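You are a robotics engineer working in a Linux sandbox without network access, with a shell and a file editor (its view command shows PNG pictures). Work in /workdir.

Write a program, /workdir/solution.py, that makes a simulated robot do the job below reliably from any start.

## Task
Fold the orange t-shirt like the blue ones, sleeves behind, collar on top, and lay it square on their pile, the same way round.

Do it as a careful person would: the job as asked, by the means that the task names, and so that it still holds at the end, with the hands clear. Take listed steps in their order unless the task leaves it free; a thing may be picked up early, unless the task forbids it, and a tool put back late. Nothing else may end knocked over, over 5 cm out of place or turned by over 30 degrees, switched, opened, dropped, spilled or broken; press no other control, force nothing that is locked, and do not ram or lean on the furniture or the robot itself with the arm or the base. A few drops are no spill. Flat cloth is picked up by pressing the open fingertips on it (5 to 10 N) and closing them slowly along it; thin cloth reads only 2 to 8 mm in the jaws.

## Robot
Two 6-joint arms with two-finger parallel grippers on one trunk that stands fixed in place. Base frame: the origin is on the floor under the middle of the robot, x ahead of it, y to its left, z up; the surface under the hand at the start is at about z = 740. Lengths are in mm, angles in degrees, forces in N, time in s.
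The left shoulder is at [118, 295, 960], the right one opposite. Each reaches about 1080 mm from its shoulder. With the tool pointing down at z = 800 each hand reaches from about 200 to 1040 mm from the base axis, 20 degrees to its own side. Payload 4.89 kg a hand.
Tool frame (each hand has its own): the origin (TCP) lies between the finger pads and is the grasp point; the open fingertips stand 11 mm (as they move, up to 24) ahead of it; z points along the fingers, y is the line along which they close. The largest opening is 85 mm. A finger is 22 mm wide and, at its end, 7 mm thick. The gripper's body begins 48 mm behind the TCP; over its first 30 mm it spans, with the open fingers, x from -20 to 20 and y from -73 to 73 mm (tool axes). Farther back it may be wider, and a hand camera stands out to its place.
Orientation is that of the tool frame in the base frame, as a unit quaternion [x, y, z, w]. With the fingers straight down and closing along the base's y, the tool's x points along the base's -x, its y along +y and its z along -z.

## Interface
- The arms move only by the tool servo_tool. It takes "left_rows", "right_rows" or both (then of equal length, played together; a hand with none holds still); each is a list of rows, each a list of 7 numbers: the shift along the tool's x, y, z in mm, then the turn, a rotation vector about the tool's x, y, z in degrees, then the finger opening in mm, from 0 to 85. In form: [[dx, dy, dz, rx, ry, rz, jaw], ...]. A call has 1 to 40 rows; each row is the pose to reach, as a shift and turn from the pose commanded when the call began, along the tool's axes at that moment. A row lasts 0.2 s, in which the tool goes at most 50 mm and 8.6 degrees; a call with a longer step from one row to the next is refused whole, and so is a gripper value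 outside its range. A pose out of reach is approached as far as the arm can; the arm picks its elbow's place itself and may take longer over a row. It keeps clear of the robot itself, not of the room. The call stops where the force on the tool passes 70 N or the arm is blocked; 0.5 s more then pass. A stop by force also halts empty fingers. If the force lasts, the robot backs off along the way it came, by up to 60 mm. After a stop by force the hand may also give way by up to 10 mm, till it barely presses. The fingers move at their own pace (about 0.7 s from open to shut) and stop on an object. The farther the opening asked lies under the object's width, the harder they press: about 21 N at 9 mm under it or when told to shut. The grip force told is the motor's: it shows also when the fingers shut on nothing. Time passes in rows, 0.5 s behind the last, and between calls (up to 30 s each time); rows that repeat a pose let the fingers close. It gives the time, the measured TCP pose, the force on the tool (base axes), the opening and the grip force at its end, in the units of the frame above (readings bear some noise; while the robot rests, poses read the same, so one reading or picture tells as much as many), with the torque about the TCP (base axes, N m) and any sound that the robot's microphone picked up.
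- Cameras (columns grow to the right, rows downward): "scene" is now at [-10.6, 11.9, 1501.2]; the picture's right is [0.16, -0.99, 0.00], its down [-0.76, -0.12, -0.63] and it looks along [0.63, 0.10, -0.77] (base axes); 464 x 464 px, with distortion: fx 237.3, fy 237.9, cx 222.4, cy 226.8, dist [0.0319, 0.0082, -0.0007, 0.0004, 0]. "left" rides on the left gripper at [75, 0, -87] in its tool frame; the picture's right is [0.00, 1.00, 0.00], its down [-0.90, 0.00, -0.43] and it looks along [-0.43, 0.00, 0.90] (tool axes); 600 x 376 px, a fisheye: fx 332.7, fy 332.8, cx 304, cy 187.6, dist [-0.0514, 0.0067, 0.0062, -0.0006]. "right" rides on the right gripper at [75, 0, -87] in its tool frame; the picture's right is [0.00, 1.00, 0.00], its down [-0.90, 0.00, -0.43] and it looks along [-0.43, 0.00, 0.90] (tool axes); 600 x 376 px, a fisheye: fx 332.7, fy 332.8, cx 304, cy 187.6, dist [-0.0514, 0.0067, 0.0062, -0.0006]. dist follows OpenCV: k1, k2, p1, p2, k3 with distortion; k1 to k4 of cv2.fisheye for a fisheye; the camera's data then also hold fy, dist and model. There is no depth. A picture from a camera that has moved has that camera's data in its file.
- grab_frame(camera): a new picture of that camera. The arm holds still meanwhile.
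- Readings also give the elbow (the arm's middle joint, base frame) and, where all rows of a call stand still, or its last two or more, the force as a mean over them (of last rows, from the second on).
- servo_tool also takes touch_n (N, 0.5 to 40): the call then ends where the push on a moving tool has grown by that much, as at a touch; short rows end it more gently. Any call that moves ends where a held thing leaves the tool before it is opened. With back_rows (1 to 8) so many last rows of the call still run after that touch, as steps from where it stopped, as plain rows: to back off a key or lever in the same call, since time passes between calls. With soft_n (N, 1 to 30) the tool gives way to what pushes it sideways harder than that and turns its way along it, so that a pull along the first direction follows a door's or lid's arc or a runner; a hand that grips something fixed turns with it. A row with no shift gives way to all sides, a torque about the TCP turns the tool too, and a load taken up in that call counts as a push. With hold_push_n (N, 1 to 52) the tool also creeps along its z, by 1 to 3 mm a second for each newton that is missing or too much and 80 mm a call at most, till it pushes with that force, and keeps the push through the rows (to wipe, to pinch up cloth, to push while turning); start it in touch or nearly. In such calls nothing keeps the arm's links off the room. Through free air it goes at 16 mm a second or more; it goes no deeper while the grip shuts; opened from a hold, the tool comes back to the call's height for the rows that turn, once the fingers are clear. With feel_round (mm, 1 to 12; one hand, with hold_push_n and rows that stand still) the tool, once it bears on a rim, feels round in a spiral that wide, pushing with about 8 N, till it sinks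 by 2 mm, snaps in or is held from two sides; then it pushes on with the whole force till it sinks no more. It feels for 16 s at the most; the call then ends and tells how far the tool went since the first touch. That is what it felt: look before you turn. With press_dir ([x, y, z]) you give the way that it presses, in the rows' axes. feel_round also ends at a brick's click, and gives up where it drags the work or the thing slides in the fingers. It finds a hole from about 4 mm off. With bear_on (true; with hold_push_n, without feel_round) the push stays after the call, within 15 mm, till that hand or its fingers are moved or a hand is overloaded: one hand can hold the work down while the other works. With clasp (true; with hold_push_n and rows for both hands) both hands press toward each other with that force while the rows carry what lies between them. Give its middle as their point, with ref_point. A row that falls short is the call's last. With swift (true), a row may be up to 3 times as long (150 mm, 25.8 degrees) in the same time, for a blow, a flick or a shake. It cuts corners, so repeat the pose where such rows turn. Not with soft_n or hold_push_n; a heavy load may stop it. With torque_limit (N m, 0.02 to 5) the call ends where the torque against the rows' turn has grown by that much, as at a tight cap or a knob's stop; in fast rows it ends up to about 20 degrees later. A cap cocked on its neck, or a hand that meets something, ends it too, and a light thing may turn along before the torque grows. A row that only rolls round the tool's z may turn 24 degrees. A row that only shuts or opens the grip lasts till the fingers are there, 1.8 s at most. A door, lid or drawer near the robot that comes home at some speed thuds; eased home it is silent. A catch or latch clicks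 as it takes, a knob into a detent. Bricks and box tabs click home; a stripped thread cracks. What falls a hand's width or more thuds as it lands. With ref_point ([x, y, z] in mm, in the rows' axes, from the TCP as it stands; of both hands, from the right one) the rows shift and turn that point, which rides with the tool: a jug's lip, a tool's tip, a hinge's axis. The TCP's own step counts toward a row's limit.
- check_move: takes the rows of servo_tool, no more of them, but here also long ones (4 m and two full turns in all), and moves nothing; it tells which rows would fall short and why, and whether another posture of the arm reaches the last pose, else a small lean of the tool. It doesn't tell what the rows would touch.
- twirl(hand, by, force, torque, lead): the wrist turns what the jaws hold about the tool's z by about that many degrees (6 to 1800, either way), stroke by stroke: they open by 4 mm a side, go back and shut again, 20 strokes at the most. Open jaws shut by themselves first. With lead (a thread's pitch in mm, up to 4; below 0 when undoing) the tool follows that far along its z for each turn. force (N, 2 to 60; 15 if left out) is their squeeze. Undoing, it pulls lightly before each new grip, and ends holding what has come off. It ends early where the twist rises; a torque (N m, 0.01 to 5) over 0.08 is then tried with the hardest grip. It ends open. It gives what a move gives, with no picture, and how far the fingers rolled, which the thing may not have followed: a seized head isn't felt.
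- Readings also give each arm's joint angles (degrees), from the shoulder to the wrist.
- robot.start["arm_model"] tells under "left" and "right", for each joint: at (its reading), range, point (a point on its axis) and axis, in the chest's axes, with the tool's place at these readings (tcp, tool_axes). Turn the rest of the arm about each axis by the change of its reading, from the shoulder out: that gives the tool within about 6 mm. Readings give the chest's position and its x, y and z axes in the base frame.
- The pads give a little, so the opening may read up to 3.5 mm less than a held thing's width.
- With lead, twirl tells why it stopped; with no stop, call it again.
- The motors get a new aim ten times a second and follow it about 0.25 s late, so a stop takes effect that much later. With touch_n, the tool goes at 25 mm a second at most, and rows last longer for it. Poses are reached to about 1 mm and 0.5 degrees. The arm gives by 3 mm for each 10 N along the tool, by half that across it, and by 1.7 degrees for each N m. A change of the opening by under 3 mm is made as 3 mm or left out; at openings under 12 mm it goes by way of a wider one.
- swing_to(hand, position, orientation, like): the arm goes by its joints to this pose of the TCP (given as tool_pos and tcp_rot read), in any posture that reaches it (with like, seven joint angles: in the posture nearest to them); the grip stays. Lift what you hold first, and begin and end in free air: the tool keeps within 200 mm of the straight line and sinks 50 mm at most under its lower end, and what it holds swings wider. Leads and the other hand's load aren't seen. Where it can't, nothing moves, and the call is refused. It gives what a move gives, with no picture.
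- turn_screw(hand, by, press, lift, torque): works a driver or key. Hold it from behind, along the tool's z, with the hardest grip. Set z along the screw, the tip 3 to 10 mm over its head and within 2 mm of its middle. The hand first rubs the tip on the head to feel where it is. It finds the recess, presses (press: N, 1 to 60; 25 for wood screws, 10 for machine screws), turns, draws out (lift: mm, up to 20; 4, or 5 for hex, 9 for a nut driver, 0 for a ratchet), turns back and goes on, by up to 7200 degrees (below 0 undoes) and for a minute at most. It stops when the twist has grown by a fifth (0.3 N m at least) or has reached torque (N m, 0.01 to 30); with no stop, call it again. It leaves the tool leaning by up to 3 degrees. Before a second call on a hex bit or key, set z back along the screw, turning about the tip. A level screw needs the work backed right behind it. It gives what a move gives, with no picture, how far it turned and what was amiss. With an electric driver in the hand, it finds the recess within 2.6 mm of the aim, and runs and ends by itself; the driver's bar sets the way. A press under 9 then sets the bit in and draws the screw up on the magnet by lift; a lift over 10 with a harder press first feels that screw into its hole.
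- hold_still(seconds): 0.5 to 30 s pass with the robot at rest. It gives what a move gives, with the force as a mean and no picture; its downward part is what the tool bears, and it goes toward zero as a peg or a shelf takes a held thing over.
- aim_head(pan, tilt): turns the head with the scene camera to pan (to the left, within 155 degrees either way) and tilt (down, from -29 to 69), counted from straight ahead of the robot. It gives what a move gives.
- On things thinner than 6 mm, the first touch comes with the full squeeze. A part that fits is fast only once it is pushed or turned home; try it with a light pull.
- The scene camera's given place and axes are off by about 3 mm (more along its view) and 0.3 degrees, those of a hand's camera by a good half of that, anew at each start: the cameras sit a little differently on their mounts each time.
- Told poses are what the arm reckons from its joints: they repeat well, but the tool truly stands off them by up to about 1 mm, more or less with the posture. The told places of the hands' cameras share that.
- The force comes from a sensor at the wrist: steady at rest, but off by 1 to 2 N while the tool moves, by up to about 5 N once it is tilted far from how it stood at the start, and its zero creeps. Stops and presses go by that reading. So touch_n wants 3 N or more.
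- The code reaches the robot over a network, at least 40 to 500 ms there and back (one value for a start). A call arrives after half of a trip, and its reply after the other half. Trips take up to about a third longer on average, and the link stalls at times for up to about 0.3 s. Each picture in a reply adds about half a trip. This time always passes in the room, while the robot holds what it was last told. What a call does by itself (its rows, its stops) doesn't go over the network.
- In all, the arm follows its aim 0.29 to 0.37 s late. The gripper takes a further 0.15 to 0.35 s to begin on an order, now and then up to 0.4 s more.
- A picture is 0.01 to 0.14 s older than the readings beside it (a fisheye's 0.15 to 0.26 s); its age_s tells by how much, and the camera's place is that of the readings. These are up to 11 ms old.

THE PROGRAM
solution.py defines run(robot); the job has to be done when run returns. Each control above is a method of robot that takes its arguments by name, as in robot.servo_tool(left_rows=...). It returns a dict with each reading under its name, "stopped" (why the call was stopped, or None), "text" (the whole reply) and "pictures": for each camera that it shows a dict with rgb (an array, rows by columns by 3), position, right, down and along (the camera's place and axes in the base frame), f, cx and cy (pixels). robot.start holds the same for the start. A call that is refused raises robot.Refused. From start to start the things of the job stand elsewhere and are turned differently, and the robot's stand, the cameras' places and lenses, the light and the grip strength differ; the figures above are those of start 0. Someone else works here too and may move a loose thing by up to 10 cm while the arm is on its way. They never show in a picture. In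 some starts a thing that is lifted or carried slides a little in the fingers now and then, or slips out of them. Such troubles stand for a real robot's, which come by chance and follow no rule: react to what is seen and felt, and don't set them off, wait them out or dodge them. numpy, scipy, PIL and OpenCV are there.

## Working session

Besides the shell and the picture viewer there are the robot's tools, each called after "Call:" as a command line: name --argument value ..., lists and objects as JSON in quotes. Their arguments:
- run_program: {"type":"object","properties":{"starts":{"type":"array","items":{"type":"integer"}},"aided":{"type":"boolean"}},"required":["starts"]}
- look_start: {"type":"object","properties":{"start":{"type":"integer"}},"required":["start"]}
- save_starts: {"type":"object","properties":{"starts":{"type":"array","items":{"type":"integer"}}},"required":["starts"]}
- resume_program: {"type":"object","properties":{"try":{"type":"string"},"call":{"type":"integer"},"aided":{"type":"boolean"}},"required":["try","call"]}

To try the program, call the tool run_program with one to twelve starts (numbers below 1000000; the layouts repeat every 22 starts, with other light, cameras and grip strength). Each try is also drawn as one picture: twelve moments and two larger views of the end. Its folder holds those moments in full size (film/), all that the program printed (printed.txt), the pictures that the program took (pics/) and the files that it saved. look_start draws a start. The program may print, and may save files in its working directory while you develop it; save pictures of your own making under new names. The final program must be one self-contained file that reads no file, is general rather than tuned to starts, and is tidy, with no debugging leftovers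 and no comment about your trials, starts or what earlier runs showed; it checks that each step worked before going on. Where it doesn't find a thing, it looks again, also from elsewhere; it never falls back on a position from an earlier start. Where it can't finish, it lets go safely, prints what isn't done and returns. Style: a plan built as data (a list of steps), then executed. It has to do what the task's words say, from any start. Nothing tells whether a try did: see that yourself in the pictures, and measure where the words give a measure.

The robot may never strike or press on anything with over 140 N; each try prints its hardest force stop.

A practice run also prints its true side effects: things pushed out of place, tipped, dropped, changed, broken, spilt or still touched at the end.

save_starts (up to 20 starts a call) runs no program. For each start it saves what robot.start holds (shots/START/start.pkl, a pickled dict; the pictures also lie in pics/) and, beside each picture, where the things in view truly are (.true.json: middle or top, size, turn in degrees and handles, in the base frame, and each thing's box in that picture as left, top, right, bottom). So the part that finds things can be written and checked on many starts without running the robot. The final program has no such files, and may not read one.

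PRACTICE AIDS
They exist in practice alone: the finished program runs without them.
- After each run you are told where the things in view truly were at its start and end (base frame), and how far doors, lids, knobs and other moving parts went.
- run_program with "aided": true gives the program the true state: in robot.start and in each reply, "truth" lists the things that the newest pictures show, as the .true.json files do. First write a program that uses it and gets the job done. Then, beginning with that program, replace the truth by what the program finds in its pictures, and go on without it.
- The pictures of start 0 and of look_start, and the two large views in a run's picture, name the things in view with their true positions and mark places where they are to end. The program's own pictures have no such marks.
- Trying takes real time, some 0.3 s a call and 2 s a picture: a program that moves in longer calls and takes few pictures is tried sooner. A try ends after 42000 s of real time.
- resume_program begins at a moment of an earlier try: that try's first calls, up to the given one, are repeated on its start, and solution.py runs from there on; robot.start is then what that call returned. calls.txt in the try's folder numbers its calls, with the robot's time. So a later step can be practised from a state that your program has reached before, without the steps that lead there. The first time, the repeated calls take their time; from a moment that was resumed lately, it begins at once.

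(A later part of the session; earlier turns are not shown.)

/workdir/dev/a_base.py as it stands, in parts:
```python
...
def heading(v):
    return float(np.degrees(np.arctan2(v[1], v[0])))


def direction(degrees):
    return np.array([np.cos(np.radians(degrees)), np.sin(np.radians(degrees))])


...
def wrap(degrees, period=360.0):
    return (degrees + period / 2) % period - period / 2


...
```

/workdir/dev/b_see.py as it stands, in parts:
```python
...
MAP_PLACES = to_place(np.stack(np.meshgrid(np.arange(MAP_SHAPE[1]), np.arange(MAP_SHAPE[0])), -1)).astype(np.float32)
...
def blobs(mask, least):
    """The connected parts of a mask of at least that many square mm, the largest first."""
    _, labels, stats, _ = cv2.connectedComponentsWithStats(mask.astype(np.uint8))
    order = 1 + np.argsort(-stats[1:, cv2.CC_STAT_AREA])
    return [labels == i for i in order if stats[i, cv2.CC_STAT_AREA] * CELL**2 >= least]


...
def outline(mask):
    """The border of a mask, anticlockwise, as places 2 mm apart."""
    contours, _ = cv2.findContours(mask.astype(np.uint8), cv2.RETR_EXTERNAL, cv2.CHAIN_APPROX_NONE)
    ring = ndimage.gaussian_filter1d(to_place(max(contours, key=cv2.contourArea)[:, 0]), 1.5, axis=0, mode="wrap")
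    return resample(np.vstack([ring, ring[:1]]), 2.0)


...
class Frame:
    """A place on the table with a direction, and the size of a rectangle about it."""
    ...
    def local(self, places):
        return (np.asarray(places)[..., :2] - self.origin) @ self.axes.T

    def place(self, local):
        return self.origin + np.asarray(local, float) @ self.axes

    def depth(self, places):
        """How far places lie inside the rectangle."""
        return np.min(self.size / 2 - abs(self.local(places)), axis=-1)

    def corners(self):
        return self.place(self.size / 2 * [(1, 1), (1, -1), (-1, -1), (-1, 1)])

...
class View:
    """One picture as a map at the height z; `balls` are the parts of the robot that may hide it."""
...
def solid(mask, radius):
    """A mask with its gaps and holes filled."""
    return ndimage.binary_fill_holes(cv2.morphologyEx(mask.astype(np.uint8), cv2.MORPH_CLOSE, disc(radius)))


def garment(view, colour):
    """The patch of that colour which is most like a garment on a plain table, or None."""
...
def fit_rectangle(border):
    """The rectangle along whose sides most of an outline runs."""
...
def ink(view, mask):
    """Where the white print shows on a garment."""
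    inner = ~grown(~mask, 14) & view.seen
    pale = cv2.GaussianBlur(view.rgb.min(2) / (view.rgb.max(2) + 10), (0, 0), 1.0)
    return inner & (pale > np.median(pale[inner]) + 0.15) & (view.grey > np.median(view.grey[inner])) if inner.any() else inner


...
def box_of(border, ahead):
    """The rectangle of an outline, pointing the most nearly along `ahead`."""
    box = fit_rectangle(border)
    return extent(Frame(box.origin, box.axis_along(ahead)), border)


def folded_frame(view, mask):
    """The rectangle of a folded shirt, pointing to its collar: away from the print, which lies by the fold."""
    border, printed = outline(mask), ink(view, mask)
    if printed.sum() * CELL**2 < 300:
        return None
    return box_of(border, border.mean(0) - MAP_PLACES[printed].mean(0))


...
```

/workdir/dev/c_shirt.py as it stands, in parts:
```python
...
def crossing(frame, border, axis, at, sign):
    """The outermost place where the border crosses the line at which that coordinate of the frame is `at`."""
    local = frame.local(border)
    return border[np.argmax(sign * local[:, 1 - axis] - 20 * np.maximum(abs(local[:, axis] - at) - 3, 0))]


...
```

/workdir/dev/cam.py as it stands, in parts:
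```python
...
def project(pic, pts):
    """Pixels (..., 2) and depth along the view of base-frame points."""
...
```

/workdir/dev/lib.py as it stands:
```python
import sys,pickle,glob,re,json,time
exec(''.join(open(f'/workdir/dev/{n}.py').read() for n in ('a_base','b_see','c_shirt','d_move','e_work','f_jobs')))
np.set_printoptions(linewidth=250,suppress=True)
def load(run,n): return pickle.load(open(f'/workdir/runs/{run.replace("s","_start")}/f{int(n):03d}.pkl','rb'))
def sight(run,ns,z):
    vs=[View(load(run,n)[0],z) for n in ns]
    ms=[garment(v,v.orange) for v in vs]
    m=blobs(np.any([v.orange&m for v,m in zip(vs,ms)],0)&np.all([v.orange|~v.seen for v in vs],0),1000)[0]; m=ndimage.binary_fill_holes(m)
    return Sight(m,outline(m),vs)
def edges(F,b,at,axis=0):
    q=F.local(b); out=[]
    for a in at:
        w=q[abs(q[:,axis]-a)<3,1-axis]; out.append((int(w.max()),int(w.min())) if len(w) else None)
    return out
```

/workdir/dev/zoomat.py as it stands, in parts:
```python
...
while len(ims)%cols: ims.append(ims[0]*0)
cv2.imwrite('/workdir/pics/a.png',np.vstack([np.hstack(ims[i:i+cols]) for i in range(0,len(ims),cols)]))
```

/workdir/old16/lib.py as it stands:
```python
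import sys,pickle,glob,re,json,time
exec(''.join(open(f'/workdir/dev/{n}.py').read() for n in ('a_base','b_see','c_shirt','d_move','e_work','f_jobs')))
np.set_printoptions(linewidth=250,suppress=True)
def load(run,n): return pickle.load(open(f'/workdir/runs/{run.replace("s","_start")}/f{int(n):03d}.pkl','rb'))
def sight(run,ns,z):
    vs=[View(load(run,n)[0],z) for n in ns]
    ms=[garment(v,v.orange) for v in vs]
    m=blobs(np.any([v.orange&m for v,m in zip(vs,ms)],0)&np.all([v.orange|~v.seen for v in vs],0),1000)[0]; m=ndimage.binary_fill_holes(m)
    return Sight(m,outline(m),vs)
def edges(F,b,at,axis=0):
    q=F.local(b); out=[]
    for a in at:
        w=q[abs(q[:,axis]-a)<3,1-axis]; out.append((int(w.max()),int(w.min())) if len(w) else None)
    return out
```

Call:
run_program --starts '[1012,1013,1014,1015,1016,1017,1018,1019,1020,1021,1022,1023]'

```text
start 1012: the program ran to its end; ended at 239 s after 110 calls; force stops 0; side effects: none; picture: runs/017_start1012/film.png
truly, at the start (base frame, mm): orange t-shirt middle [573.0, 126.0, 770.0], its own corners (two of the hem, then the upper outer ends) [[492.0, 127.0, 742.0], [569.0, 95.0, 745.0], [582.0, 40.0, 741.0], [497.0, 199.0, 741.0]], the middle of its top edge [675.0, 126.0, 749.0], 18% lying open; folded blue t-shirt middle [569.0, -215.0, 771.0], turned -65.0 degrees; folded blue t-shirt middle [576.0, -207.0, 750.0], turned -68.0 degrees
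truly, at the end (base frame, mm): orange t-shirt middle [562.0, -217.0, 794.0], its own corners (two of the hem, then the upper outer ends) [[664.0, -136.0, 791.0], [704.0, -217.0, 785.0], [554.0, -217.0, 804.0], [543.0, -215.0, 788.0]], the middle of its top edge [675.0, -175.0, 792.0], 27% lying open; folded blue t-shirt middle [568.0, -216.0, 771.0], turned -65.0 degrees; folded blue t-shirt middle [576.0, -208.0, 750.0], turned -68.0 degrees

start 1013: the program ran to its end; ended at 250 s after 110 calls; force stops 0; side effects: none; picture: runs/017_start1013/film.png
truly, at the start (base frame, mm): orange t-shirt middle [494.0, -122.0, 770.0], its own corners (two of the hem, then the upper outer ends) [[416.0, -103.0, 742.0], [484.0, -151.0, 745.0], [485.0, -207.0, 741.0], [436.0, -34.0, 741.0]], the middle of its top edge [594.0, -143.0, 749.0], 18% lying open; folded blue t-shirt middle [486.0, -505.0, 771.0], turned -95.0 degrees; folded blue t-shirt middle [496.0, -506.0, 750.0], turned -97.0 degrees
truly, at the end (base frame, mm): orange t-shirt middle [481.0, -497.0, 797.0], its own corners (two of the hem, then the upper outer ends) [[572.0, -499.0, 786.0], [573.0, -546.0, 794.0], [527.0, -460.0, 800.0], [498.0, -550.0, 814.0]], the middle of its top edge [602.0, -507.0, 782.0], 26% lying open; folded blue t-shirt middle [486.0, -505.0, 771.0], turned -95.0 degrees; folded blue t-shirt middle [496.0, -506.0, 750.0], turned -97.0 degrees

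start 1014: the program ran to its end; ended at 285 s after 130 calls; force stops 0; side effects: none; picture: runs/017_start1014/film.png
truly, at the start (base frame, mm): orange t-shirt middle [803.0, -32.0, 770.0], its own corners (two of the hem, then the upper outer ends) [[737.0, 14.0, 742.0], [782.0, -55.0, 745.0], [762.0, -108.0, 741.0], [781.0, 71.0, 741.0]], the middle of its top edge [887.0, -89.0, 749.0], 18% lying open; folded blue t-shirt middle [791.0, -470.0, 771.0], turned -65.0 degrees; folded blue t-shirt middle [798.0, -462.0, 750.0], turned -67.0 degrees
truly, at the end (base frame, mm): orange t-shirt middle [761.0, -462.0, 795.0], its own corners (two of the hem, then the upper outer ends) [[839.0, -419.0, 791.0], [869.0, -446.0, 786.0], [761.0, -440.0, 800.0], [779.0, -461.0, 789.0]], the middle of its top edge [879.0, -427.0, 783.0], 27% lying open; folded blue t-shirt middle [776.0, -461.0, 771.0], turned -67.0 degrees; folded blue t-shirt middle [785.0, -458.0, 750.0], turned -68.0 degrees

start 1015: the program ran to its end; ended at 361 s after 145 calls; force stops 0; side effects: none; picture: runs/017_start1015/film.png
truly, at the start (base frame, mm): orange t-shirt middle [765.0, -45.0, 770.0], its own corners (two of the hem, then the upper outer ends) [[690.0, -17.0, 742.0], [751.0, -72.0, 745.0], [745.0, -129.0, 741.0], [719.0, 50.0, 741.0]], the middle of its top edge [861.0, -79.0, 749.0], 18% lying open; folded blue t-shirt middle [768.0, -370.0, 771.0], turned -60.0 degrees; folded blue t-shirt middle [774.0, -361.0, 750.0], turned -62.0 degrees
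truly, at the end (base frame, mm): orange t-shirt middle [762.0, -369.0, 794.0], its own corners (two of the hem, then the upper outer ends) [[834.0, -321.0, 785.0], [879.0, -366.0, 792.0], [799.0, -322.0, 805.0], [789.0, -394.0, 795.0]], the middle of its top edge [867.0, -308.0, 782.0], 28% lying open; folded blue t-shirt middle [768.0, -369.0, 771.0], turned -59.0 degrees; folded blue t-shirt middle [774.0, -361.0, 750.0], turned -62.0 degrees
Setback (lay the shirt flat, face down): the shirt does not lie flat.
Setback (lay the shirt flat, face down): the shoulders do not lie open.

start 1016: the program ran to its end; ended at 272 s after 109 calls; force stops 0; side effects: none; picture: runs/017_start1016/film.png
truly, at the start (base frame, mm): orange t-shirt middle [731.0, 28.0, 770.0], its own corners (two of the hem, then the upper outer ends) [[653.0, 46.0, 742.0], [721.0, -1.0, 745.0], [723.0, -58.0, 741.0], [672.0, 115.0, 741.0]], the middle of its top edge [831.0, 8.0, 749.0], 18% lying open; folded blue t-shirt middle [687.0, -360.0, 771.0], turned -72.0 degrees; folded blue t-shirt middle [696.0, -347.0, 750.0], turned -75.0 degrees
truly, at the end (base frame, mm): orange t-shirt middle [683.0, -368.0, 796.0], its own corners (two of the hem, then the upper outer ends) [[755.0, -273.0, 788.0], [808.0, -394.0, 787.0], [705.0, -327.0, 804.0], [702.0, -392.0, 791.0]], the middle of its top edge [801.0, -340.0, 783.0], 27% lying open; folded blue t-shirt middle [687.0, -360.0, 771.0], turned -72.0 degrees; folded blue t-shirt middle [696.0, -347.0, 750.0], turned -75.0 degrees

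start 1017: the program ran to its end; ended at 263 s after 109 calls; force stops 0; side effects: none; picture: runs/017_start1017/film.png
truly, at the start (base frame, mm): orange t-shirt middle [438.0, 38.0, 770.0], its own corners (two of the hem, then the upper outer ends) [[359.0, 49.0, 742.0], [431.0, 8.0, 745.0], [437.0, -48.0, 741.0], [373.0, 120.0, 741.0]], the middle of its top edge [540.0, 26.0, 749.0], 18% lying open; folded blue t-shirt middle [366.0, -359.0, 771.0], turned -75.0 degrees; folded blue t-shirt middle [376.0, -346.0, 750.0], turned -77.0 degrees
truly, at the end (base frame, mm): orange t-shirt middle [358.0, -356.0, 797.0], its own corners (two of the hem, then the upper outer ends) [[439.0, -327.0, 790.0], [448.0, -343.0, 794.0], [363.0, -321.0, 805.0], [392.0, -395.0, 806.0]], the middle of its top edge [482.0, -325.0, 779.0], 26% lying open; folded blue t-shirt middle [366.0, -359.0, 771.0], turned -75.0 degrees; folded blue t-shirt middle [376.0, -346.0, 750.0], turned -77.0 degrees

start 1018: the program ran to its end; ended at 268 s after 110 calls; force stops 0; side effects: none; picture: runs/017_start1018/film.png
truly, at the start (base frame, mm): orange t-shirt middle [410.0, -92.0, 770.0], its own corners (two of the hem, then the upper outer ends) [[347.0, -42.0, 742.0], [388.0, -113.0, 745.0], [364.0, -165.0, 741.0], [395.0, 12.0, 741.0]], the middle of its top edge [491.0, -154.0, 749.0], 18% lying open; folded blue t-shirt middle [461.0, -358.0, 771.0], turned -117.0 degrees; folded blue t-shirt middle [471.0, -354.0, 750.0], turned -120.0 degrees
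truly, at the end (base frame, mm): orange t-shirt middle [456.0, -363.0, 794.0], its own corners (two of the hem, then the upper outer ends) [[567.0, -387.0, 788.0], [514.0, -461.0, 790.0], [500.0, -355.0, 795.0], [470.0, -405.0, 793.0]], the middle of its top edge [556.0, -436.0, 780.0], 28% lying open; folded blue t-shirt middle [461.0, -358.0, 771.0], turned -117.0 degrees; folded blue t-shirt middle [471.0, -354.0, 750.0], turned -120.0 degrees

start 1019: the program ran to its end; ended at 269 s after 109 calls; force stops 0; side effects: none; picture: runs/017_start1019/film.png
truly, at the start (base frame, mm): orange t-shirt middle [529.0, 73.0, 770.0], its own corners (two of the hem, then the upper outer ends) [[449.0, 63.0, 742.0], [529.0, 42.0, 745.0], [549.0, -11.0, 741.0], [445.0, 136.0, 741.0]], the middle of its top edge [630.0, 87.0, 749.0], 18% lying open; folded blue t-shirt middle [483.0, -269.0, 771.0], turned -96.0 degrees; folded blue t-shirt middle [492.0, -272.0, 750.0], turned -99.0 degrees
truly, at the end (base frame, mm): orange t-shirt middle [482.0, -264.0, 795.0], its own corners (two of the hem, then the upper outer ends) [[594.0, -232.0, 788.0], [563.0, -306.0, 799.0], [532.0, -231.0, 803.0], [506.0, -306.0, 799.0]], the middle of its top edge [599.0, -282.0, 782.0], 27% lying open; folded blue t-shirt middle [483.0, -269.0, 771.0], turned -96.0 degrees; folded blue t-shirt middle [492.0, -272.0, 750.0], turned -99.0 degrees

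start 1020: the program ran to its end; ended at 301 s after 114 calls; force stops 0; side effects: none; picture: runs/017_start1020/film.png
truly, at the start (base frame, mm): orange t-shirt middle [434.0, -236.0, 770.0], its own corners (two of the hem, then the upper outer ends) [[354.0, -245.0, 742.0], [434.0, -267.0, 745.0], [454.0, -320.0, 741.0], [350.0, -173.0, 741.0]], the middle of its top edge [535.0, -223.0, 749.0], 18% lying open; folded blue t-shirt middle [428.0, -498.0, 771.0], turned -92.0 degrees; folded blue t-shirt middle [437.0, -497.0, 750.0], turned -95.0 degrees
truly, at the end (base frame, mm): orange t-shirt middle [419.0, -493.0, 796.0], its own corners (two of the hem, then the upper outer ends) [[521.0, -489.0, 797.0], [519.0, -520.0, 799.0], [463.0, -451.0, 792.0], [425.0, -535.0, 805.0]], the middle of its top edge [541.0, -500.0, 783.0], 26% lying open; folded blue t-shirt middle [426.0, -500.0, 771.0], turned -93.0 degrees; folded blue t-shirt middle [435.0, -500.0, 750.0], turned -96.0 degrees

start 1021: the program ran to its end; ended at 287 s after 110 calls; force stops 0; side effects: none; picture: runs/017_start1021/film.png
truly, at the start (base frame, mm): orange t-shirt middle [728.0, -26.0, 770.0], its own corners (two of the hem, then the upper outer ends) [[649.0, -13.0, 742.0], [720.0, -55.0, 744.0], [725.0, -112.0, 741.0], [665.0, 58.0, 741.0]], the middle of its top edge [829.0, -41.0, 749.0], 18% lying open; folded blue t-shirt middle [700.0, -283.0, 771.0], turned -88.0 degrees; folded blue t-shirt middle [709.0, -277.0, 750.0], turned -90.0 degrees
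truly, at the end (base frame, mm): orange t-shirt middle [700.0, -284.0, 795.0], its own corners (two of the hem, then the upper outer ends) [[803.0, -228.0, 788.0], [796.0, -313.0, 787.0], [734.0, -267.0, 802.0], [712.0, -314.0, 799.0]], the middle of its top edge [823.0, -278.0, 778.0], 29% lying open; folded blue t-shirt middle [700.0, -284.0, 771.0], turned -88.0 degrees; folded blue t-shirt middle [708.0, -278.0, 750.0], turned -91.0 degrees

start 1022: the program ran to its end; ended at 348 s after 140 calls; force stops 0; side effects: none; picture: runs/017_start1022/film.png
truly, at the start (base frame, mm): orange t-shirt middle [741.0, -317.0, 770.0], its own corners (two of the hem, then the upper outer ends) [[711.0, -243.0, 742.0], [711.0, -326.0, 745.0], [665.0, -359.0, 741.0], [779.0, -219.0, 741.0]], the middle of its top edge [781.0, -411.0, 749.0], 17% lying open; folded blue t-shirt middle [533.0, -528.0, 771.0], turned -151.0 degrees; folded blue t-shirt middle [539.0, -535.0, 750.0], turned -154.0 degrees
truly, at the end (base frame, mm): orange t-shirt middle [531.0, -512.0, 794.0], its own corners (two of the hem, then the upper outer ends) [[619.0, -601.0, 792.0], [510.0, -678.0, 781.0], [568.0, -500.0, 791.0], [535.0, -510.0, 793.0]], the middle of its top edge [571.0, -614.0, 800.0], 28% lying open; folded blue t-shirt middle [535.0, -524.0, 771.0], turned -147.0 degrees; folded blue t-shirt middle [536.0, -528.0, 750.0], turned -149.0 degrees
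Setback (fold the other side and its sleeve in): something still sticks out at the side.

start 1023: the program ran to its end; ended at 257 s after 110 calls; force stops 0; side effects: none; picture: runs/017_start1023/film.png
truly, at the start (base frame, mm): orange t-shirt middle [466.0, 145.0, 770.0], its own corners (two of the hem, then the upper outer ends) [[387.0, 155.0, 742.0], [459.0, 115.0, 745.0], [465.0, 58.0, 741.0], [400.0, 226.0, 741.0]], the middle of its top edge [568.0, 133.0, 749.0], 17% lying open; folded blue t-shirt middle [471.0, -278.0, 771.0], turned -101.0 degrees; folded blue t-shirt middle [481.0, -281.0, 750.0], turned -104.0 degrees
truly, at the end (base frame, mm): orange t-shirt middle [466.0, -279.0, 795.0], its own corners (two of the hem, then the upper outer ends) [[579.0, -272.0, 790.0], [552.0, -334.0, 795.0], [487.0, -295.0, 790.0], [482.0, -322.0, 792.0]], the middle of its top edge [591.0, -301.0, 779.0], 28% lying open; folded blue t-shirt middle [471.0, -278.0, 771.0], turned -101.0 degrees; folded blue t-shirt middle [481.0, -281.0, 750.0], turned -104.0 degrees
```

```bash
cd /workdir; cat > dev/endv.py <<'E'
# endv.py run "start:x:y:turn ..."  -> last picture from above, in the true pile frame (collar up), with true box (green) and measures
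exec(open('/workdir/dev/lib.py').read())
from PIL import Image
def pic(f):
    j=json.load(open(f[:-4]+'.json')); j=j.get('camera',j) if isinstance(j.get('camera'),dict) else j
    j['rgb']=np.array(Image.open(f).convert('RGB')); return j
if __name__=='__main__':
  run=sys.argv[1]; ims=[]; S=int(sys.argv[3]) if len(sys.argv)>3 else 400
  for a in sys.argv[2].split():
    s,x,y,t=a.split(':'); P=Frame((float(x),float(y)),direction(float(t)+90),(244,215))
    p=pic(sorted(glob.glob(f'/workdir/runs/{run}_start{s}/pics/*.png'))[-1])
    g=P.place(np.stack(np.meshgrid(*[np.linspace(170,-170,S)]*2,indexing='ij'),-1))
    im=cv2.remap(p['rgb'],project(p,np.dstack([g,np.full((S,S),792.)])),None,cv2.INTER_CUBIC)
    px=lambda q:((170-P.local(q))[...,::-1]*S/340).round().astype('i4')
    cv2.polylines(im,[px(P.corners())],True,(0,200,0),1)
    v=View(p,792); m=garment(v,v.orange); b=outline(m); q=P.local(b); B=box_of(b,P.ahead)
    e=np.r_[q[:,0].max()-122,-q[:,0].min()-122,q[:,1].max()-107.5,-q[:,1].min()-107.5].round()
    print(s,'beyond collar/fold/left/right',e,'size',(B.size-P.size).round(),'turn',round(wrap(heading(B.ahead)-heading(P.ahead)),1),'out',round(-fit_rectangle(b).depth(b).min()),'fill',round(m.sum()*4/B.size.prod(),2))
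    cv2.putText(im,s,(4,16),0,.6,(0,0,160),1); ims.append(im)
  while len(ims)%4: ims.append(ims[0]*0)
  cv2.imwrite('/workdir/pics/a.png',np.vstack([np.hstack(ims[i:i+4]) for i in range(0,len(ims),4)])[:,:,::-1])
E
cat runs/017_start1012/pics/$(ls runs/017_start1012/pics | grep json | tail -1) | tr -d ' \n' | cut -c1-500; echo; python3 dev/endv.py 017 "1012:568:-216:-65 1013:486:-505:-95 1014:776:-461:-67 1015:768:-369:-59 1016:687:-360:-72 1017:366:-359:-75 1018:461:-358:-117 1019:483:-269:-96 1020:426:-500:-93 1021:700:-284:-88 1022:535:-524:-147 1023:471:-278:-101"
```

```text
{"position":[575.4,-216.3,1237.6],"right":[-0.3709,0.9287,0.0031],"down":[0.919,0.3664,0.1451],"along":[0.1336,0.0568,-0.9894],"f":332.7,"cx":304.0,"cy":187.6,"fy":332.8,"dist":[-0.0514,0.0067,0.0062,-0.0006],"model":"fisheye","age_s":0.219}

1012 beyond collar/fold/left/right [ 6. -9. -2.  1.] size [-10.  -7.] turn -3.9 out 15 fill 0.93
1013 beyond collar/fold/left/right [ 6. -4. -0. -5.] size [ -1. -12.] turn -3.2 out 10 fill 0.94
1014 beyond collar/fold/left/right [-8.  8.  1. -9.] size [ -3. -11.] turn -1.5 out 6 fill 0.96
1015 beyond collar/fold/left/right [ 1.  2. 11.  9.] size [-3.  3.] turn -5.8 out 6 fill 0.95
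1016 beyond collar/fold/left/right [ 1. -5. -3. 13.] size [-13.  -5.] turn -6.2 out 19 fill 0.92
1017 beyond collar/fold/left/right [  6.   1.  -7. -14.] size [  4. -22.] turn 0.7 out 7 fill 0.96
1018 beyond collar/fold/left/right [ 7. -4.  1. 20.] size [-9.  3.] turn -6.7 out 6 fill 0.96
1019 beyond collar/fold/left/right [  1. -10.   4.   1.] size [-11.   2.] turn -1.3 out 18 fill 0.9
1020 beyond collar/fold/left/right [  4.  -3.  -7. -12.] size [ -5. -21.] turn -0.7 out 12 fill 0.93
1021 beyond collar/fold/left/right [  6. -11.  -0.   4.] size [-8.  2.] turn -0.7 out 5 fill 0.98
1022 beyond collar/fold/left/right [-0. -5.  2. 16.] size [-9. 13.] turn -2.5 out 12 fill 0.91
1023 beyond collar/fold/left/right [ 6. -8.  0.  3.] size [-6.  0.] turn -1.9 out 7 fill 0.96
```

View /workdir/pics/a.png

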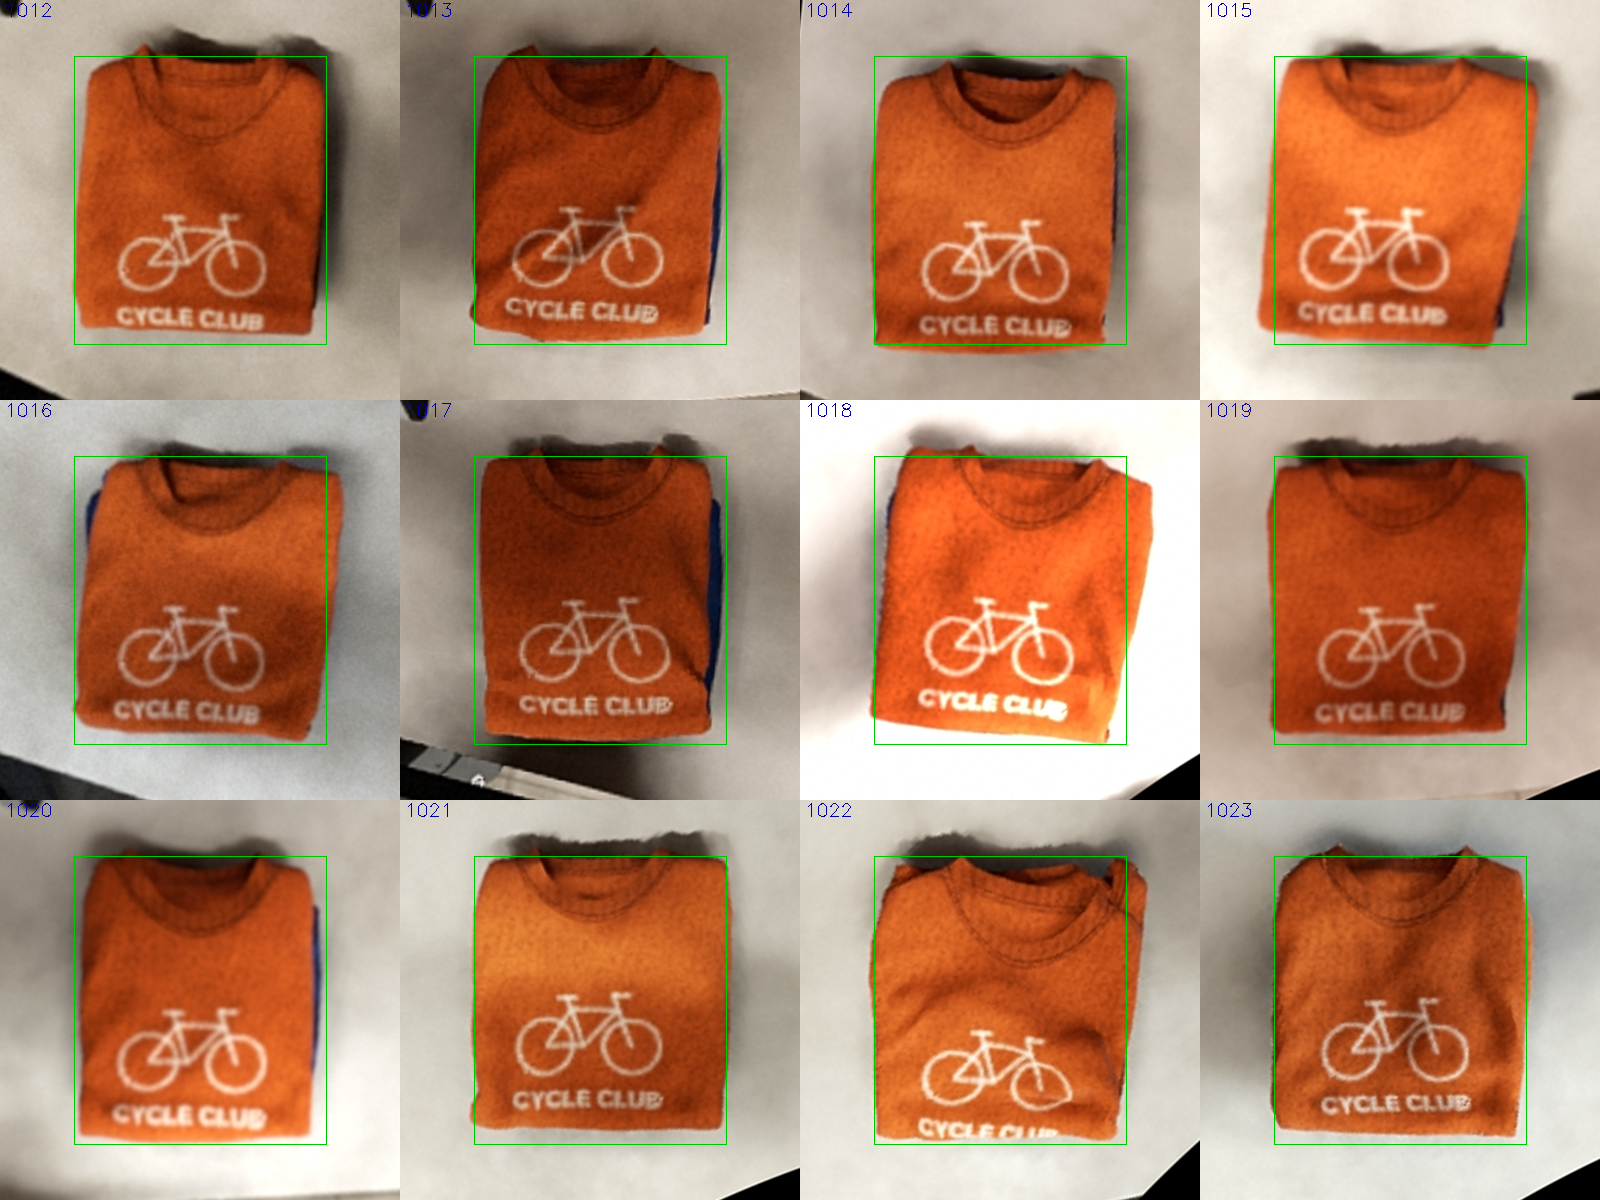

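```bash
cd /workdir; cat > /tmp/st.py <<'E'
__name__='x'; exec(open('/workdir/dev/endv.py').read())
import os
R=[]; ims=[]
for d in sorted(glob.glob('/workdir/runs/01[4567]_start*')):
    s=int(d.split('start')[1]); lay=s%22
    if os.path.exists(d+'/printed.txt') and 'Not done' in open(d+'/printed.txt').read(): continue
    tr=json.load(open(f'/workdir/shots/{lay}/pics/000_scene.true.json'))['things'][1]
    P=Frame(tr['centre'][:2],direction(tr['yaw']+90),(244,215))
    fs=sorted(glob.glob(d+'/pics/*.png'))
    p0=pic([f for f in fs[3:] if 'scene' not in f][0]); v=View(p0,766); m=garment(v,v.blue); M=folded_frame(v,m)
    k=P.local(MAP_PLACES[ink(v,m)]); k=k[k[:,0]>k[:,0].max()-62]; w,e=np.linalg.eigh(np.cov(k.T)); pa=wrap(heading(e[:,1])-90,180)
    if len(ims)<4 and '017' in d.split('_')[0]:
        S=400; g=P.place(np.stack(np.meshgrid(*[np.linspace(170,-170,S)]*2,indexing='ij'),-1)); im=cv2.remap(p0['rgb'],project(p0,np.dstack([g,np.full((S,S),771.)])),None,cv2.INTER_CUBIC)
        im=(255*(im/255)**.6).astype('u1')
        for Q,c in ((P,(0,200,0)),(M,(255,0,0))): cv2.polylines(im,[((170-P.local(Q.corners()))[...,::-1]*S/340).round().astype('i4')],True,c,1)
        ims.append(im)
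    v=View(pic(fs[-1]),795); m=blobs(solid(v.orange&(v.warmth>.4),6),9000)[0]; b=outline(m); q=P.local(b); B=box_of(b,P.ahead)
    R.append([int(os.path.basename(d)[:3]),s,lay,wrap(heading(M.ahead)-heading(P.ahead)),pa,*P.local(M.origin),*(B.size-P.size),wrap(heading(B.ahead)-heading(P.ahead)),*P.local(B.origin),q[:,0].max()-122,-q[:,0].min()-122,q[:,1].max()-107.5,-q[:,1].min()-107.5])
R=np.array(sorted(R,key=lambda r:r[2])); print('run start lay | pile turn, print turn, x y | size | turn x y | beyond'); print(R.round().astype(int)); print(R.mean(0).round(1)); print(R.std(0).round(1))
cv2.imwrite('/workdir/pics/a.png',np.hstack(ims)[:,:,::-1])
E
python3 /tmp/st.py
```

```text
Traceback (most recent call last):
  File "/tmp/st.py", line 10, in <module>
    p0=pic([f for f in fs[3:] if 'scene' not in f][0]); v=View(p0,766); m=garment(v,v.blue); M=folded_frame(v,m)
           ~~~~~~~~~~~~~~~~~~~~~~~~~~~~~~~~~~~~~~~^^^
IndexError: list index out of range
```

View /workdir/pics/a.png

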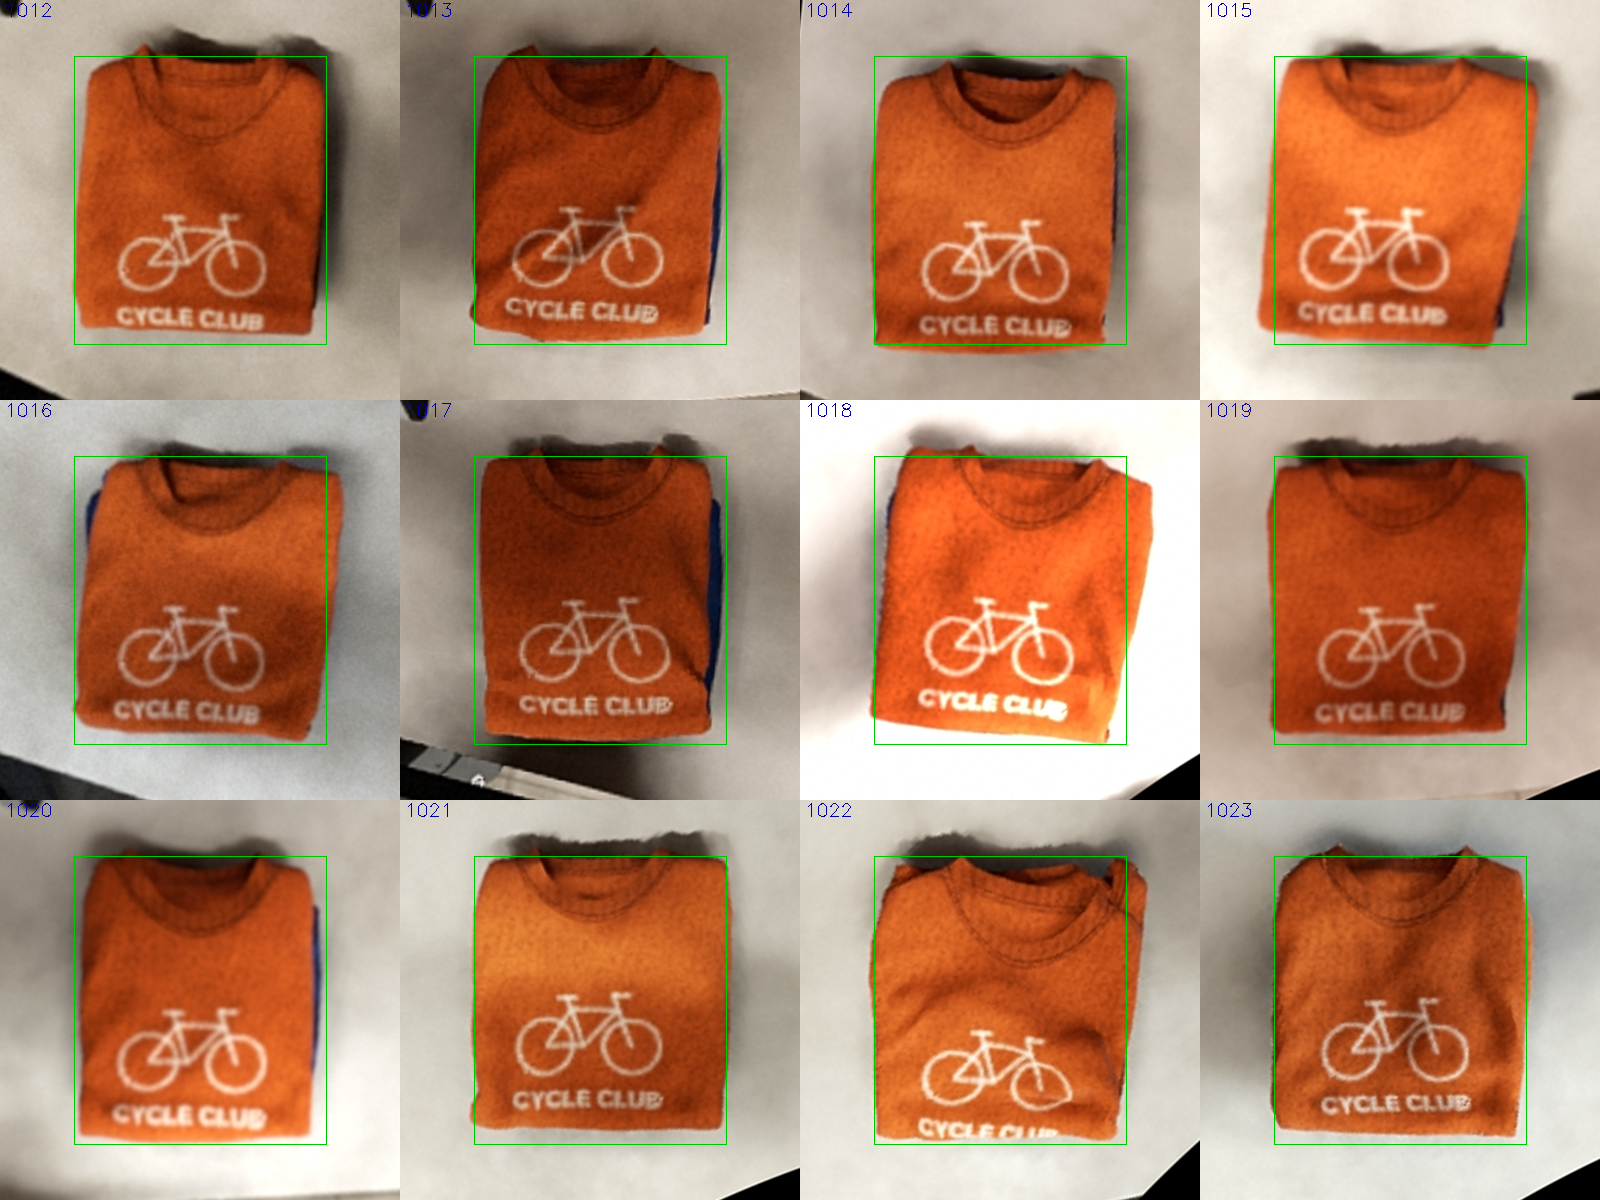

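```bash
cd /workdir; python3 - <<'E'
s=open('/tmp/st.py').read()
s=s.replace("    p0=pic([f for f in fs[3:] if 'scene' not in f][0]);","    ks=sorted(glob.glob(d+'/f*.pkl')); p0,p1=[pickle.load(open(ks[i],'rb'))[0] for i in (1,-1)] if ks else (pic([f for f in fs[3:] if 'scene' not in f][0]),pic(fs[-1]))\n   ").replace("View(pic(fs[-1]),795)","View(p1,795)")
open('/tmp/st.py','w').write(s)
E
python3 /tmp/st.py
```

```text
run start lay | pile turn, print turn, x y | size | turn x y | beyond
[[  14   44    0   -2    3    1   -2  -11   -3   -5  -13  -10  -10   12   -9   16]
 [  17 1012    0   -2    3    4   -3  -13  -10   -4    6   -3    4  -10   -4    0]
 [  14   45    1   -2    2    0    1   -4  -14   -1   -6    7   -5    4    3  -12]
 [  17 1013    1   -2    3    0   -2   -2  -14   -4    2    4    5   -4    1   -5]
 [  14   46    2   -2    3    0    2   -2   -3   -7  -12    7  -12   20   14   -2]
 [  16   24    2   -1    1    2    0   -9   -2    1   26  -11   25  -27  -11   10]
 [  17 1014    2   -2    3   -1    3   -6  -14   -3  -18   20  -16   15   14  -22]
 [  14   47    3   -1    6    0    2   -4   -4   -3   -5   -7   -4    4   -6    9]
 [  16    3    3   -2    5    0   -2   -3    4   -4    7  -10    9   -5   -6   16]
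 [  17 1015    3   -1    5    2    2   -6    0   -5    0    2   -1    0    9    5]
 [  17 1016    4   -2    3    2   -1  -14   -6   -5    2   -7   -1   -6   -5   12]
 [  14   49    5   -1    3    2   -2    4  -18    0   -1   -3    3    4  -11   -6]
 [  17 1017    5   -1    3    1   -3    2  -24    1    2    3    5    0   -8  -14]
 [  14   50    6   -2    3    3   -2   -8  -10   -5   -7   -3   -7    0   -1    8]
 [  17 1018    6   -2    2    3   -3  -11    1   -7    4  -10    5   -6    0   19]
 [  14   51    7   -2    2    5   -3   -8   -3   -3    9   -5    9  -12   -7    7]
 [  17 1019    7   -2    2    2    1  -12    0   -1    4    2    0  -10    3   -1]
 [  14   52    8   -2    3    1   -6  -15  -20   -2    4   -9   -1   -9  -19    0]
 [  16    8    8   -2    3    1   -1  -12  -22   -2    7    6    3  -13   -2  -15]
 [  17 1020    8   -2    2   -1   -3   -6  -22   -2    0    0    2   -3   -9  -10]
 [  15   53    9   -1    4    3    0  -13   -6    0    3   -1   -1   -9   -3   -1]
 [  17 1021    9   -1    3    5   -1  -12   -2   -1    8   -2    5  -13   -2    3]
 [  15  120   10   -2    3    3    0  -11   10    0  -10    5  -13    6   11    0]
 [  15   76   10   -2    3    2   -2  -13  -14   -5   -5   -4   -8   -1   -3    4]
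 [  15   98   10   -2    3    3    0  -10    4    0   -9   14  -12    7   17  -12]
 [  16   32   10   -2    3    3    1  -10    2   -1   -6    5  -10    4    7   -4]
 [  17 1022   10   -3    3    3   -4  -10    9    1   -2    1   -1    0    7    3]
 [  15   55   11   -2    3    4    2   -7  -12   -3    2   -4    3   -8   -4    2]
 [  17 1023   11   -2    3    4   -2   -9   -2   -2    6   -1    5   -9   -1    1]
 [  15   56   12   -2    3    0    0  -12   -4   -2   -7    5   -7    1    3   -4]
 [  15   57   13   -2    3    2   -2  -10    0   -1   -4   -2   -6   -1   -2    4]
 [  15  102   14   -1    3    3    1  -13   -9   -3    0    0   -3   -6   -3   -1]
 [  16   15   15   -2    3    4   -2   -7   -2   -4    3   -9    2   -6   -7   14]
 [  16   16   16   -2    3    3   -1  -14   -2   -1    3   -1   -1  -10   -3    3]
 [  15   61   17   -2    3    4   -3  -10   -8    0    8   -4    6  -12   -7    0]
 [  15   62   18   -2    3    0    0   -2   -3   -2   -3   -1   -1    1    0    2]
 [  14   63   19   -3    3   -1    0   -7    7   -2   -8   -2   -8    5    2    8]
 [  15   64   20   -2    3   -1    0  -11  -16   -3  -17   10  -19   12    7  -15]
 [  16   20   20   -1    3    1    0  -18   -4    1   14   14   10  -22   14  -16]
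 [  16   21   21   -2    3    5   -3   -4    5   -3   12  -15   15   -9  -10   24]]
[ 15.6 340.    8.9  -1.9   2.9   1.9  -1.   -8.6  -5.8  -2.3  -0.   -0.5  -0.8  -2.9  -0.8   0.7]
[  1.1 444.1   5.9   0.4   0.8   1.7   1.9   4.5   8.6   2.2   8.5   7.4   8.5   9.4   7.8  10.1]
```

View /workdir/pics/a.png

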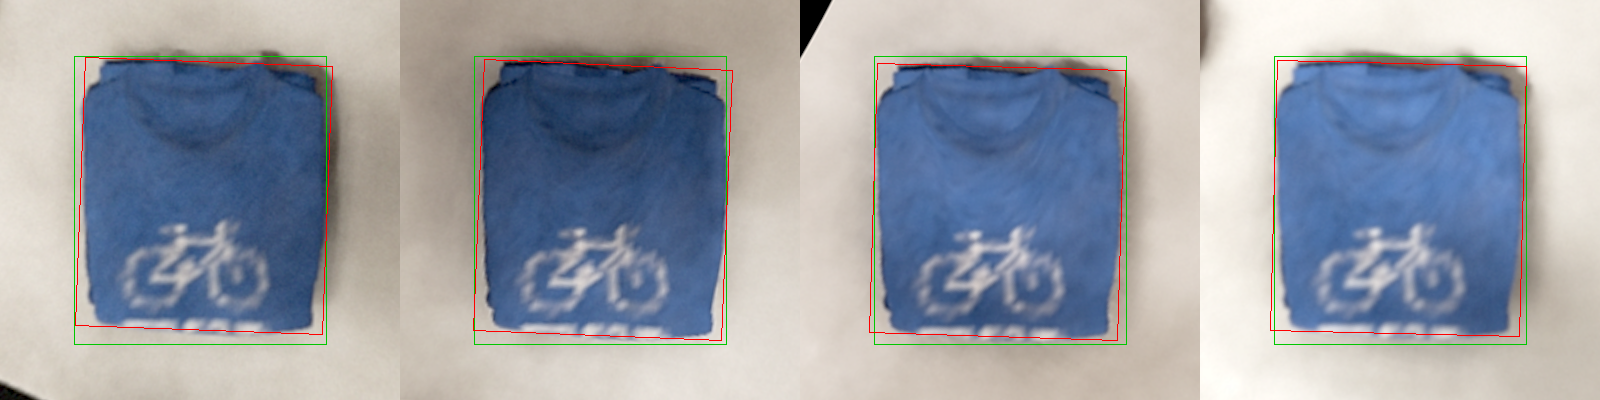

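```bash
cd /workdir; cat > /tmp/st2.py <<'E'
__name__='x'; exec(open('/workdir/dev/endv.py').read())
import os
R=[]
def mid(M,b,span):
    ats=np.linspace(-span,span,9)*M.size[0]
    mids=[np.mean([M.local(crossing(M,b,0,at,s))[1] for s in (1,-1)]) for at in ats]
    return heading(M.ahead)+np.degrees(np.polyfit(ats,mids,1)[0])
for d in sorted(glob.glob('/workdir/runs/01[4567]_start*')):
    s=int(d.split('start')[1]); lay=s%22
    if os.path.exists(d+'/printed.txt') and 'Not done' in open(d+'/printed.txt').read(): continue
    tr=json.load(open(f'/workdir/shots/{lay}/pics/000_scene.true.json'))['things'][1]
    fs=sorted(glob.glob(d+'/pics/*.png'))
    ks=sorted(glob.glob(d+'/f*.pkl')); p0,p1=[pickle.load(open(ks[i],'rb'))[0] for i in (1,-1)] if ks else (pic([f for f in fs[3:] if 'scene' not in f][0]),pic(fs[-1]))
    v=View(p0,766); m=garment(v,v.blue); M=folded_frame(v,m); b=outline(m); t=tr['yaw']+90
    v=View(p1,795); m=blobs(solid(v.orange&(v.warmth>.4),6),9000)[0]; c=outline(m); B=box_of(c,M.ahead)
    R.append([wrap(x-t) for x in (heading(M.ahead),mid(M,b,.3),mid(M,b,.36),heading(B.ahead),mid(B,c,.3),mid(B,c,.36))])
    if ks:
        L=open(d+'/log.txt').read(); sd=np.array(eval(re.findall(r'side (\[\[.*)',L)[-1])); print(lay,s,(sd[0]-sd[1]),re.findall(r'packet (\[.*?\])',L)[-1],B.size.round())
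R=np.array(R); print(R.mean(0).round(1),R.std(0).round(1))
E
python3 /tmp/st2.py | sort -n
```

```text
0 44 [202 198 195 191 186 178 171] [247. 208.] [233. 212.]
[-1.9 -0.2 -0.5 -2.3 -3.  -3.1] [0.4 0.4 0.4 2.2 2.7 2.6]
1 45 [195 198 195 190 184 175 170] [240. 198.] [240. 201.]
2 24 [201 202 199 194 185 178 168] [236. 207.] [235. 213.]
2 46 [208 206 202 196 192 180 171] [236. 208.] [242. 212.]
3 3 [205 200 198 195 192 180 177] [240. 211.] [241. 219.]
3 47 [199 202 200 196 193 184 174] [234. 203.] [240. 211.]
5 49 [201 201 198 194 187 180 173] [240. 205.] [248. 197.]
6 50 [204 203 198 193 185 182 171] [237. 204.] [236. 205.]
7 51 [199 201 196 190 189 184 173] [234. 203.] [236. 212.]
8 52 [196 186 183 180 174 172 160] [239. 200.] [229. 195.]
8 8 [194 195 191 186 182 176 170] [234. 200.] [232. 193.]
9 53 [203 208 206 205 200 190 179] [244. 212.] [231. 209.]
10 120 [201 204 204 207 203 195 177] [256. 210.] [233. 225.]
10 32 [199 210 210 203 194 181 159] [214. 217.] [234. 217.]
10 76 [195 196 188 178 167 154 150] [233. 197.] [231. 201.]
10 98 [199 205 203 209 207 193 175] [246. 213.] [234. 219.]
11 55 [205 202 200 197 191 183 172] [233. 207.] [237. 203.]
12 56 [195 198 193 191 185 175 172] [241. 202.] [232. 211.]
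13 57 [204 204 197 192 188 177 167] [237. 205.] [234. 215.]
14 102 [202 200 194 188 180 165 153] [239. 204.] [231. 206.]
15 15 [196 193 188 184 176 168 158] [233. 202.] [237. 213.]
16 16 [216 210 201 194 190 181 170] [240. 214.] [230. 213.]
17 61 [201 202 197 193 186 176 165] [233. 205.] [234. 207.]
18 62 [198 198 196 192 190 182 176] [236. 200.] [242. 212.]
19 63 [202 197 192 186 175 166 165] [238. 201.] [237. 222.]
20 20 [199 200 196 192 182 170 163] [243. 208.] [226. 211.]
20 64 [190 192 194 192 182 180 177] [240. 201.] [233. 199.]
21 21 [215 215 210 196 186 182 174] [235. 214.] [240. 220.]
```

```bash
cd /workdir; ls runs/017_start1022/pics/*.png | sed 's/.*\///; s/.png//' | tr '\n' ' '; cat > dev/zp.py <<'E'
# zp.py cols size span run:name[:z] ... top views from pics/ (final builds)
__name__='x'; exec(open('/workdir/dev/endv.py').read())
cols,size,span=int(sys.argv[1]),int(sys.argv[2]),float(sys.argv[3]); ims=[]
for a in sys.argv[4:]:
    run,n,*z=a.split(':'); p=pic(glob.glob(f'/workdir/runs/{run.replace("s","_start")}/pics/{n}*.png')[0]); z=z[0] if z else 745
    if z=='raw':
        im=p['rgb']; h,w=im.shape[:2]; im=cv2.resize(im,(size,size*h//w)); im=np.vstack([im,np.zeros((size-len(im),size,3),'u1')])
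    else:
        v=View(p,float(z)); m=garment(v,v.orange); q=MAP_PLACES[m if m is not None else v.orange]; c=(q.min(0)+q.max(0))/2
        g=c+np.stack(np.meshgrid(*[np.linspace(span/2,-span/2,size)]*2,indexing='ij'),-1)
        im=cv2.remap(p['rgb'],project(p,np.dstack([g,np.full((size,size),float(z))])),None,cv2.INTER_CUBIC)
    im=im[:,:,::-1].copy(); cv2.putText(im,a,(3,size-5),0,.45,(0,0,255)); ims.append(im)
while len(ims)%cols: ims.append(ims[0]*0)
cv2.imwrite('/workdir/pics/a.png',np.vstack([np.hstack(ims[i:i+cols]) for i in range(0,len(ims),cols)]))
E
```

```text
000_left 000_right 000_scene 005_scene 008_right 012_right 016_left 017_right 021_left 030_right 034_right 050_left 051_right 056_left 057_right 069_left 070_right 074_left 075_right 085_left 086_right 090_right 099_left 100_right 104_right 113_left 114_right 117_left 118_right 128_right 131_right 140_right 143_right 147_left 148_right 153_left 154_right 161_right 169_right 
```

```bash
cd /workdir; python3 dev/zp.py 4 430 640 017s1022:{051,070,086,100,114,128,143,161:790}
```

```text
(no output)
```

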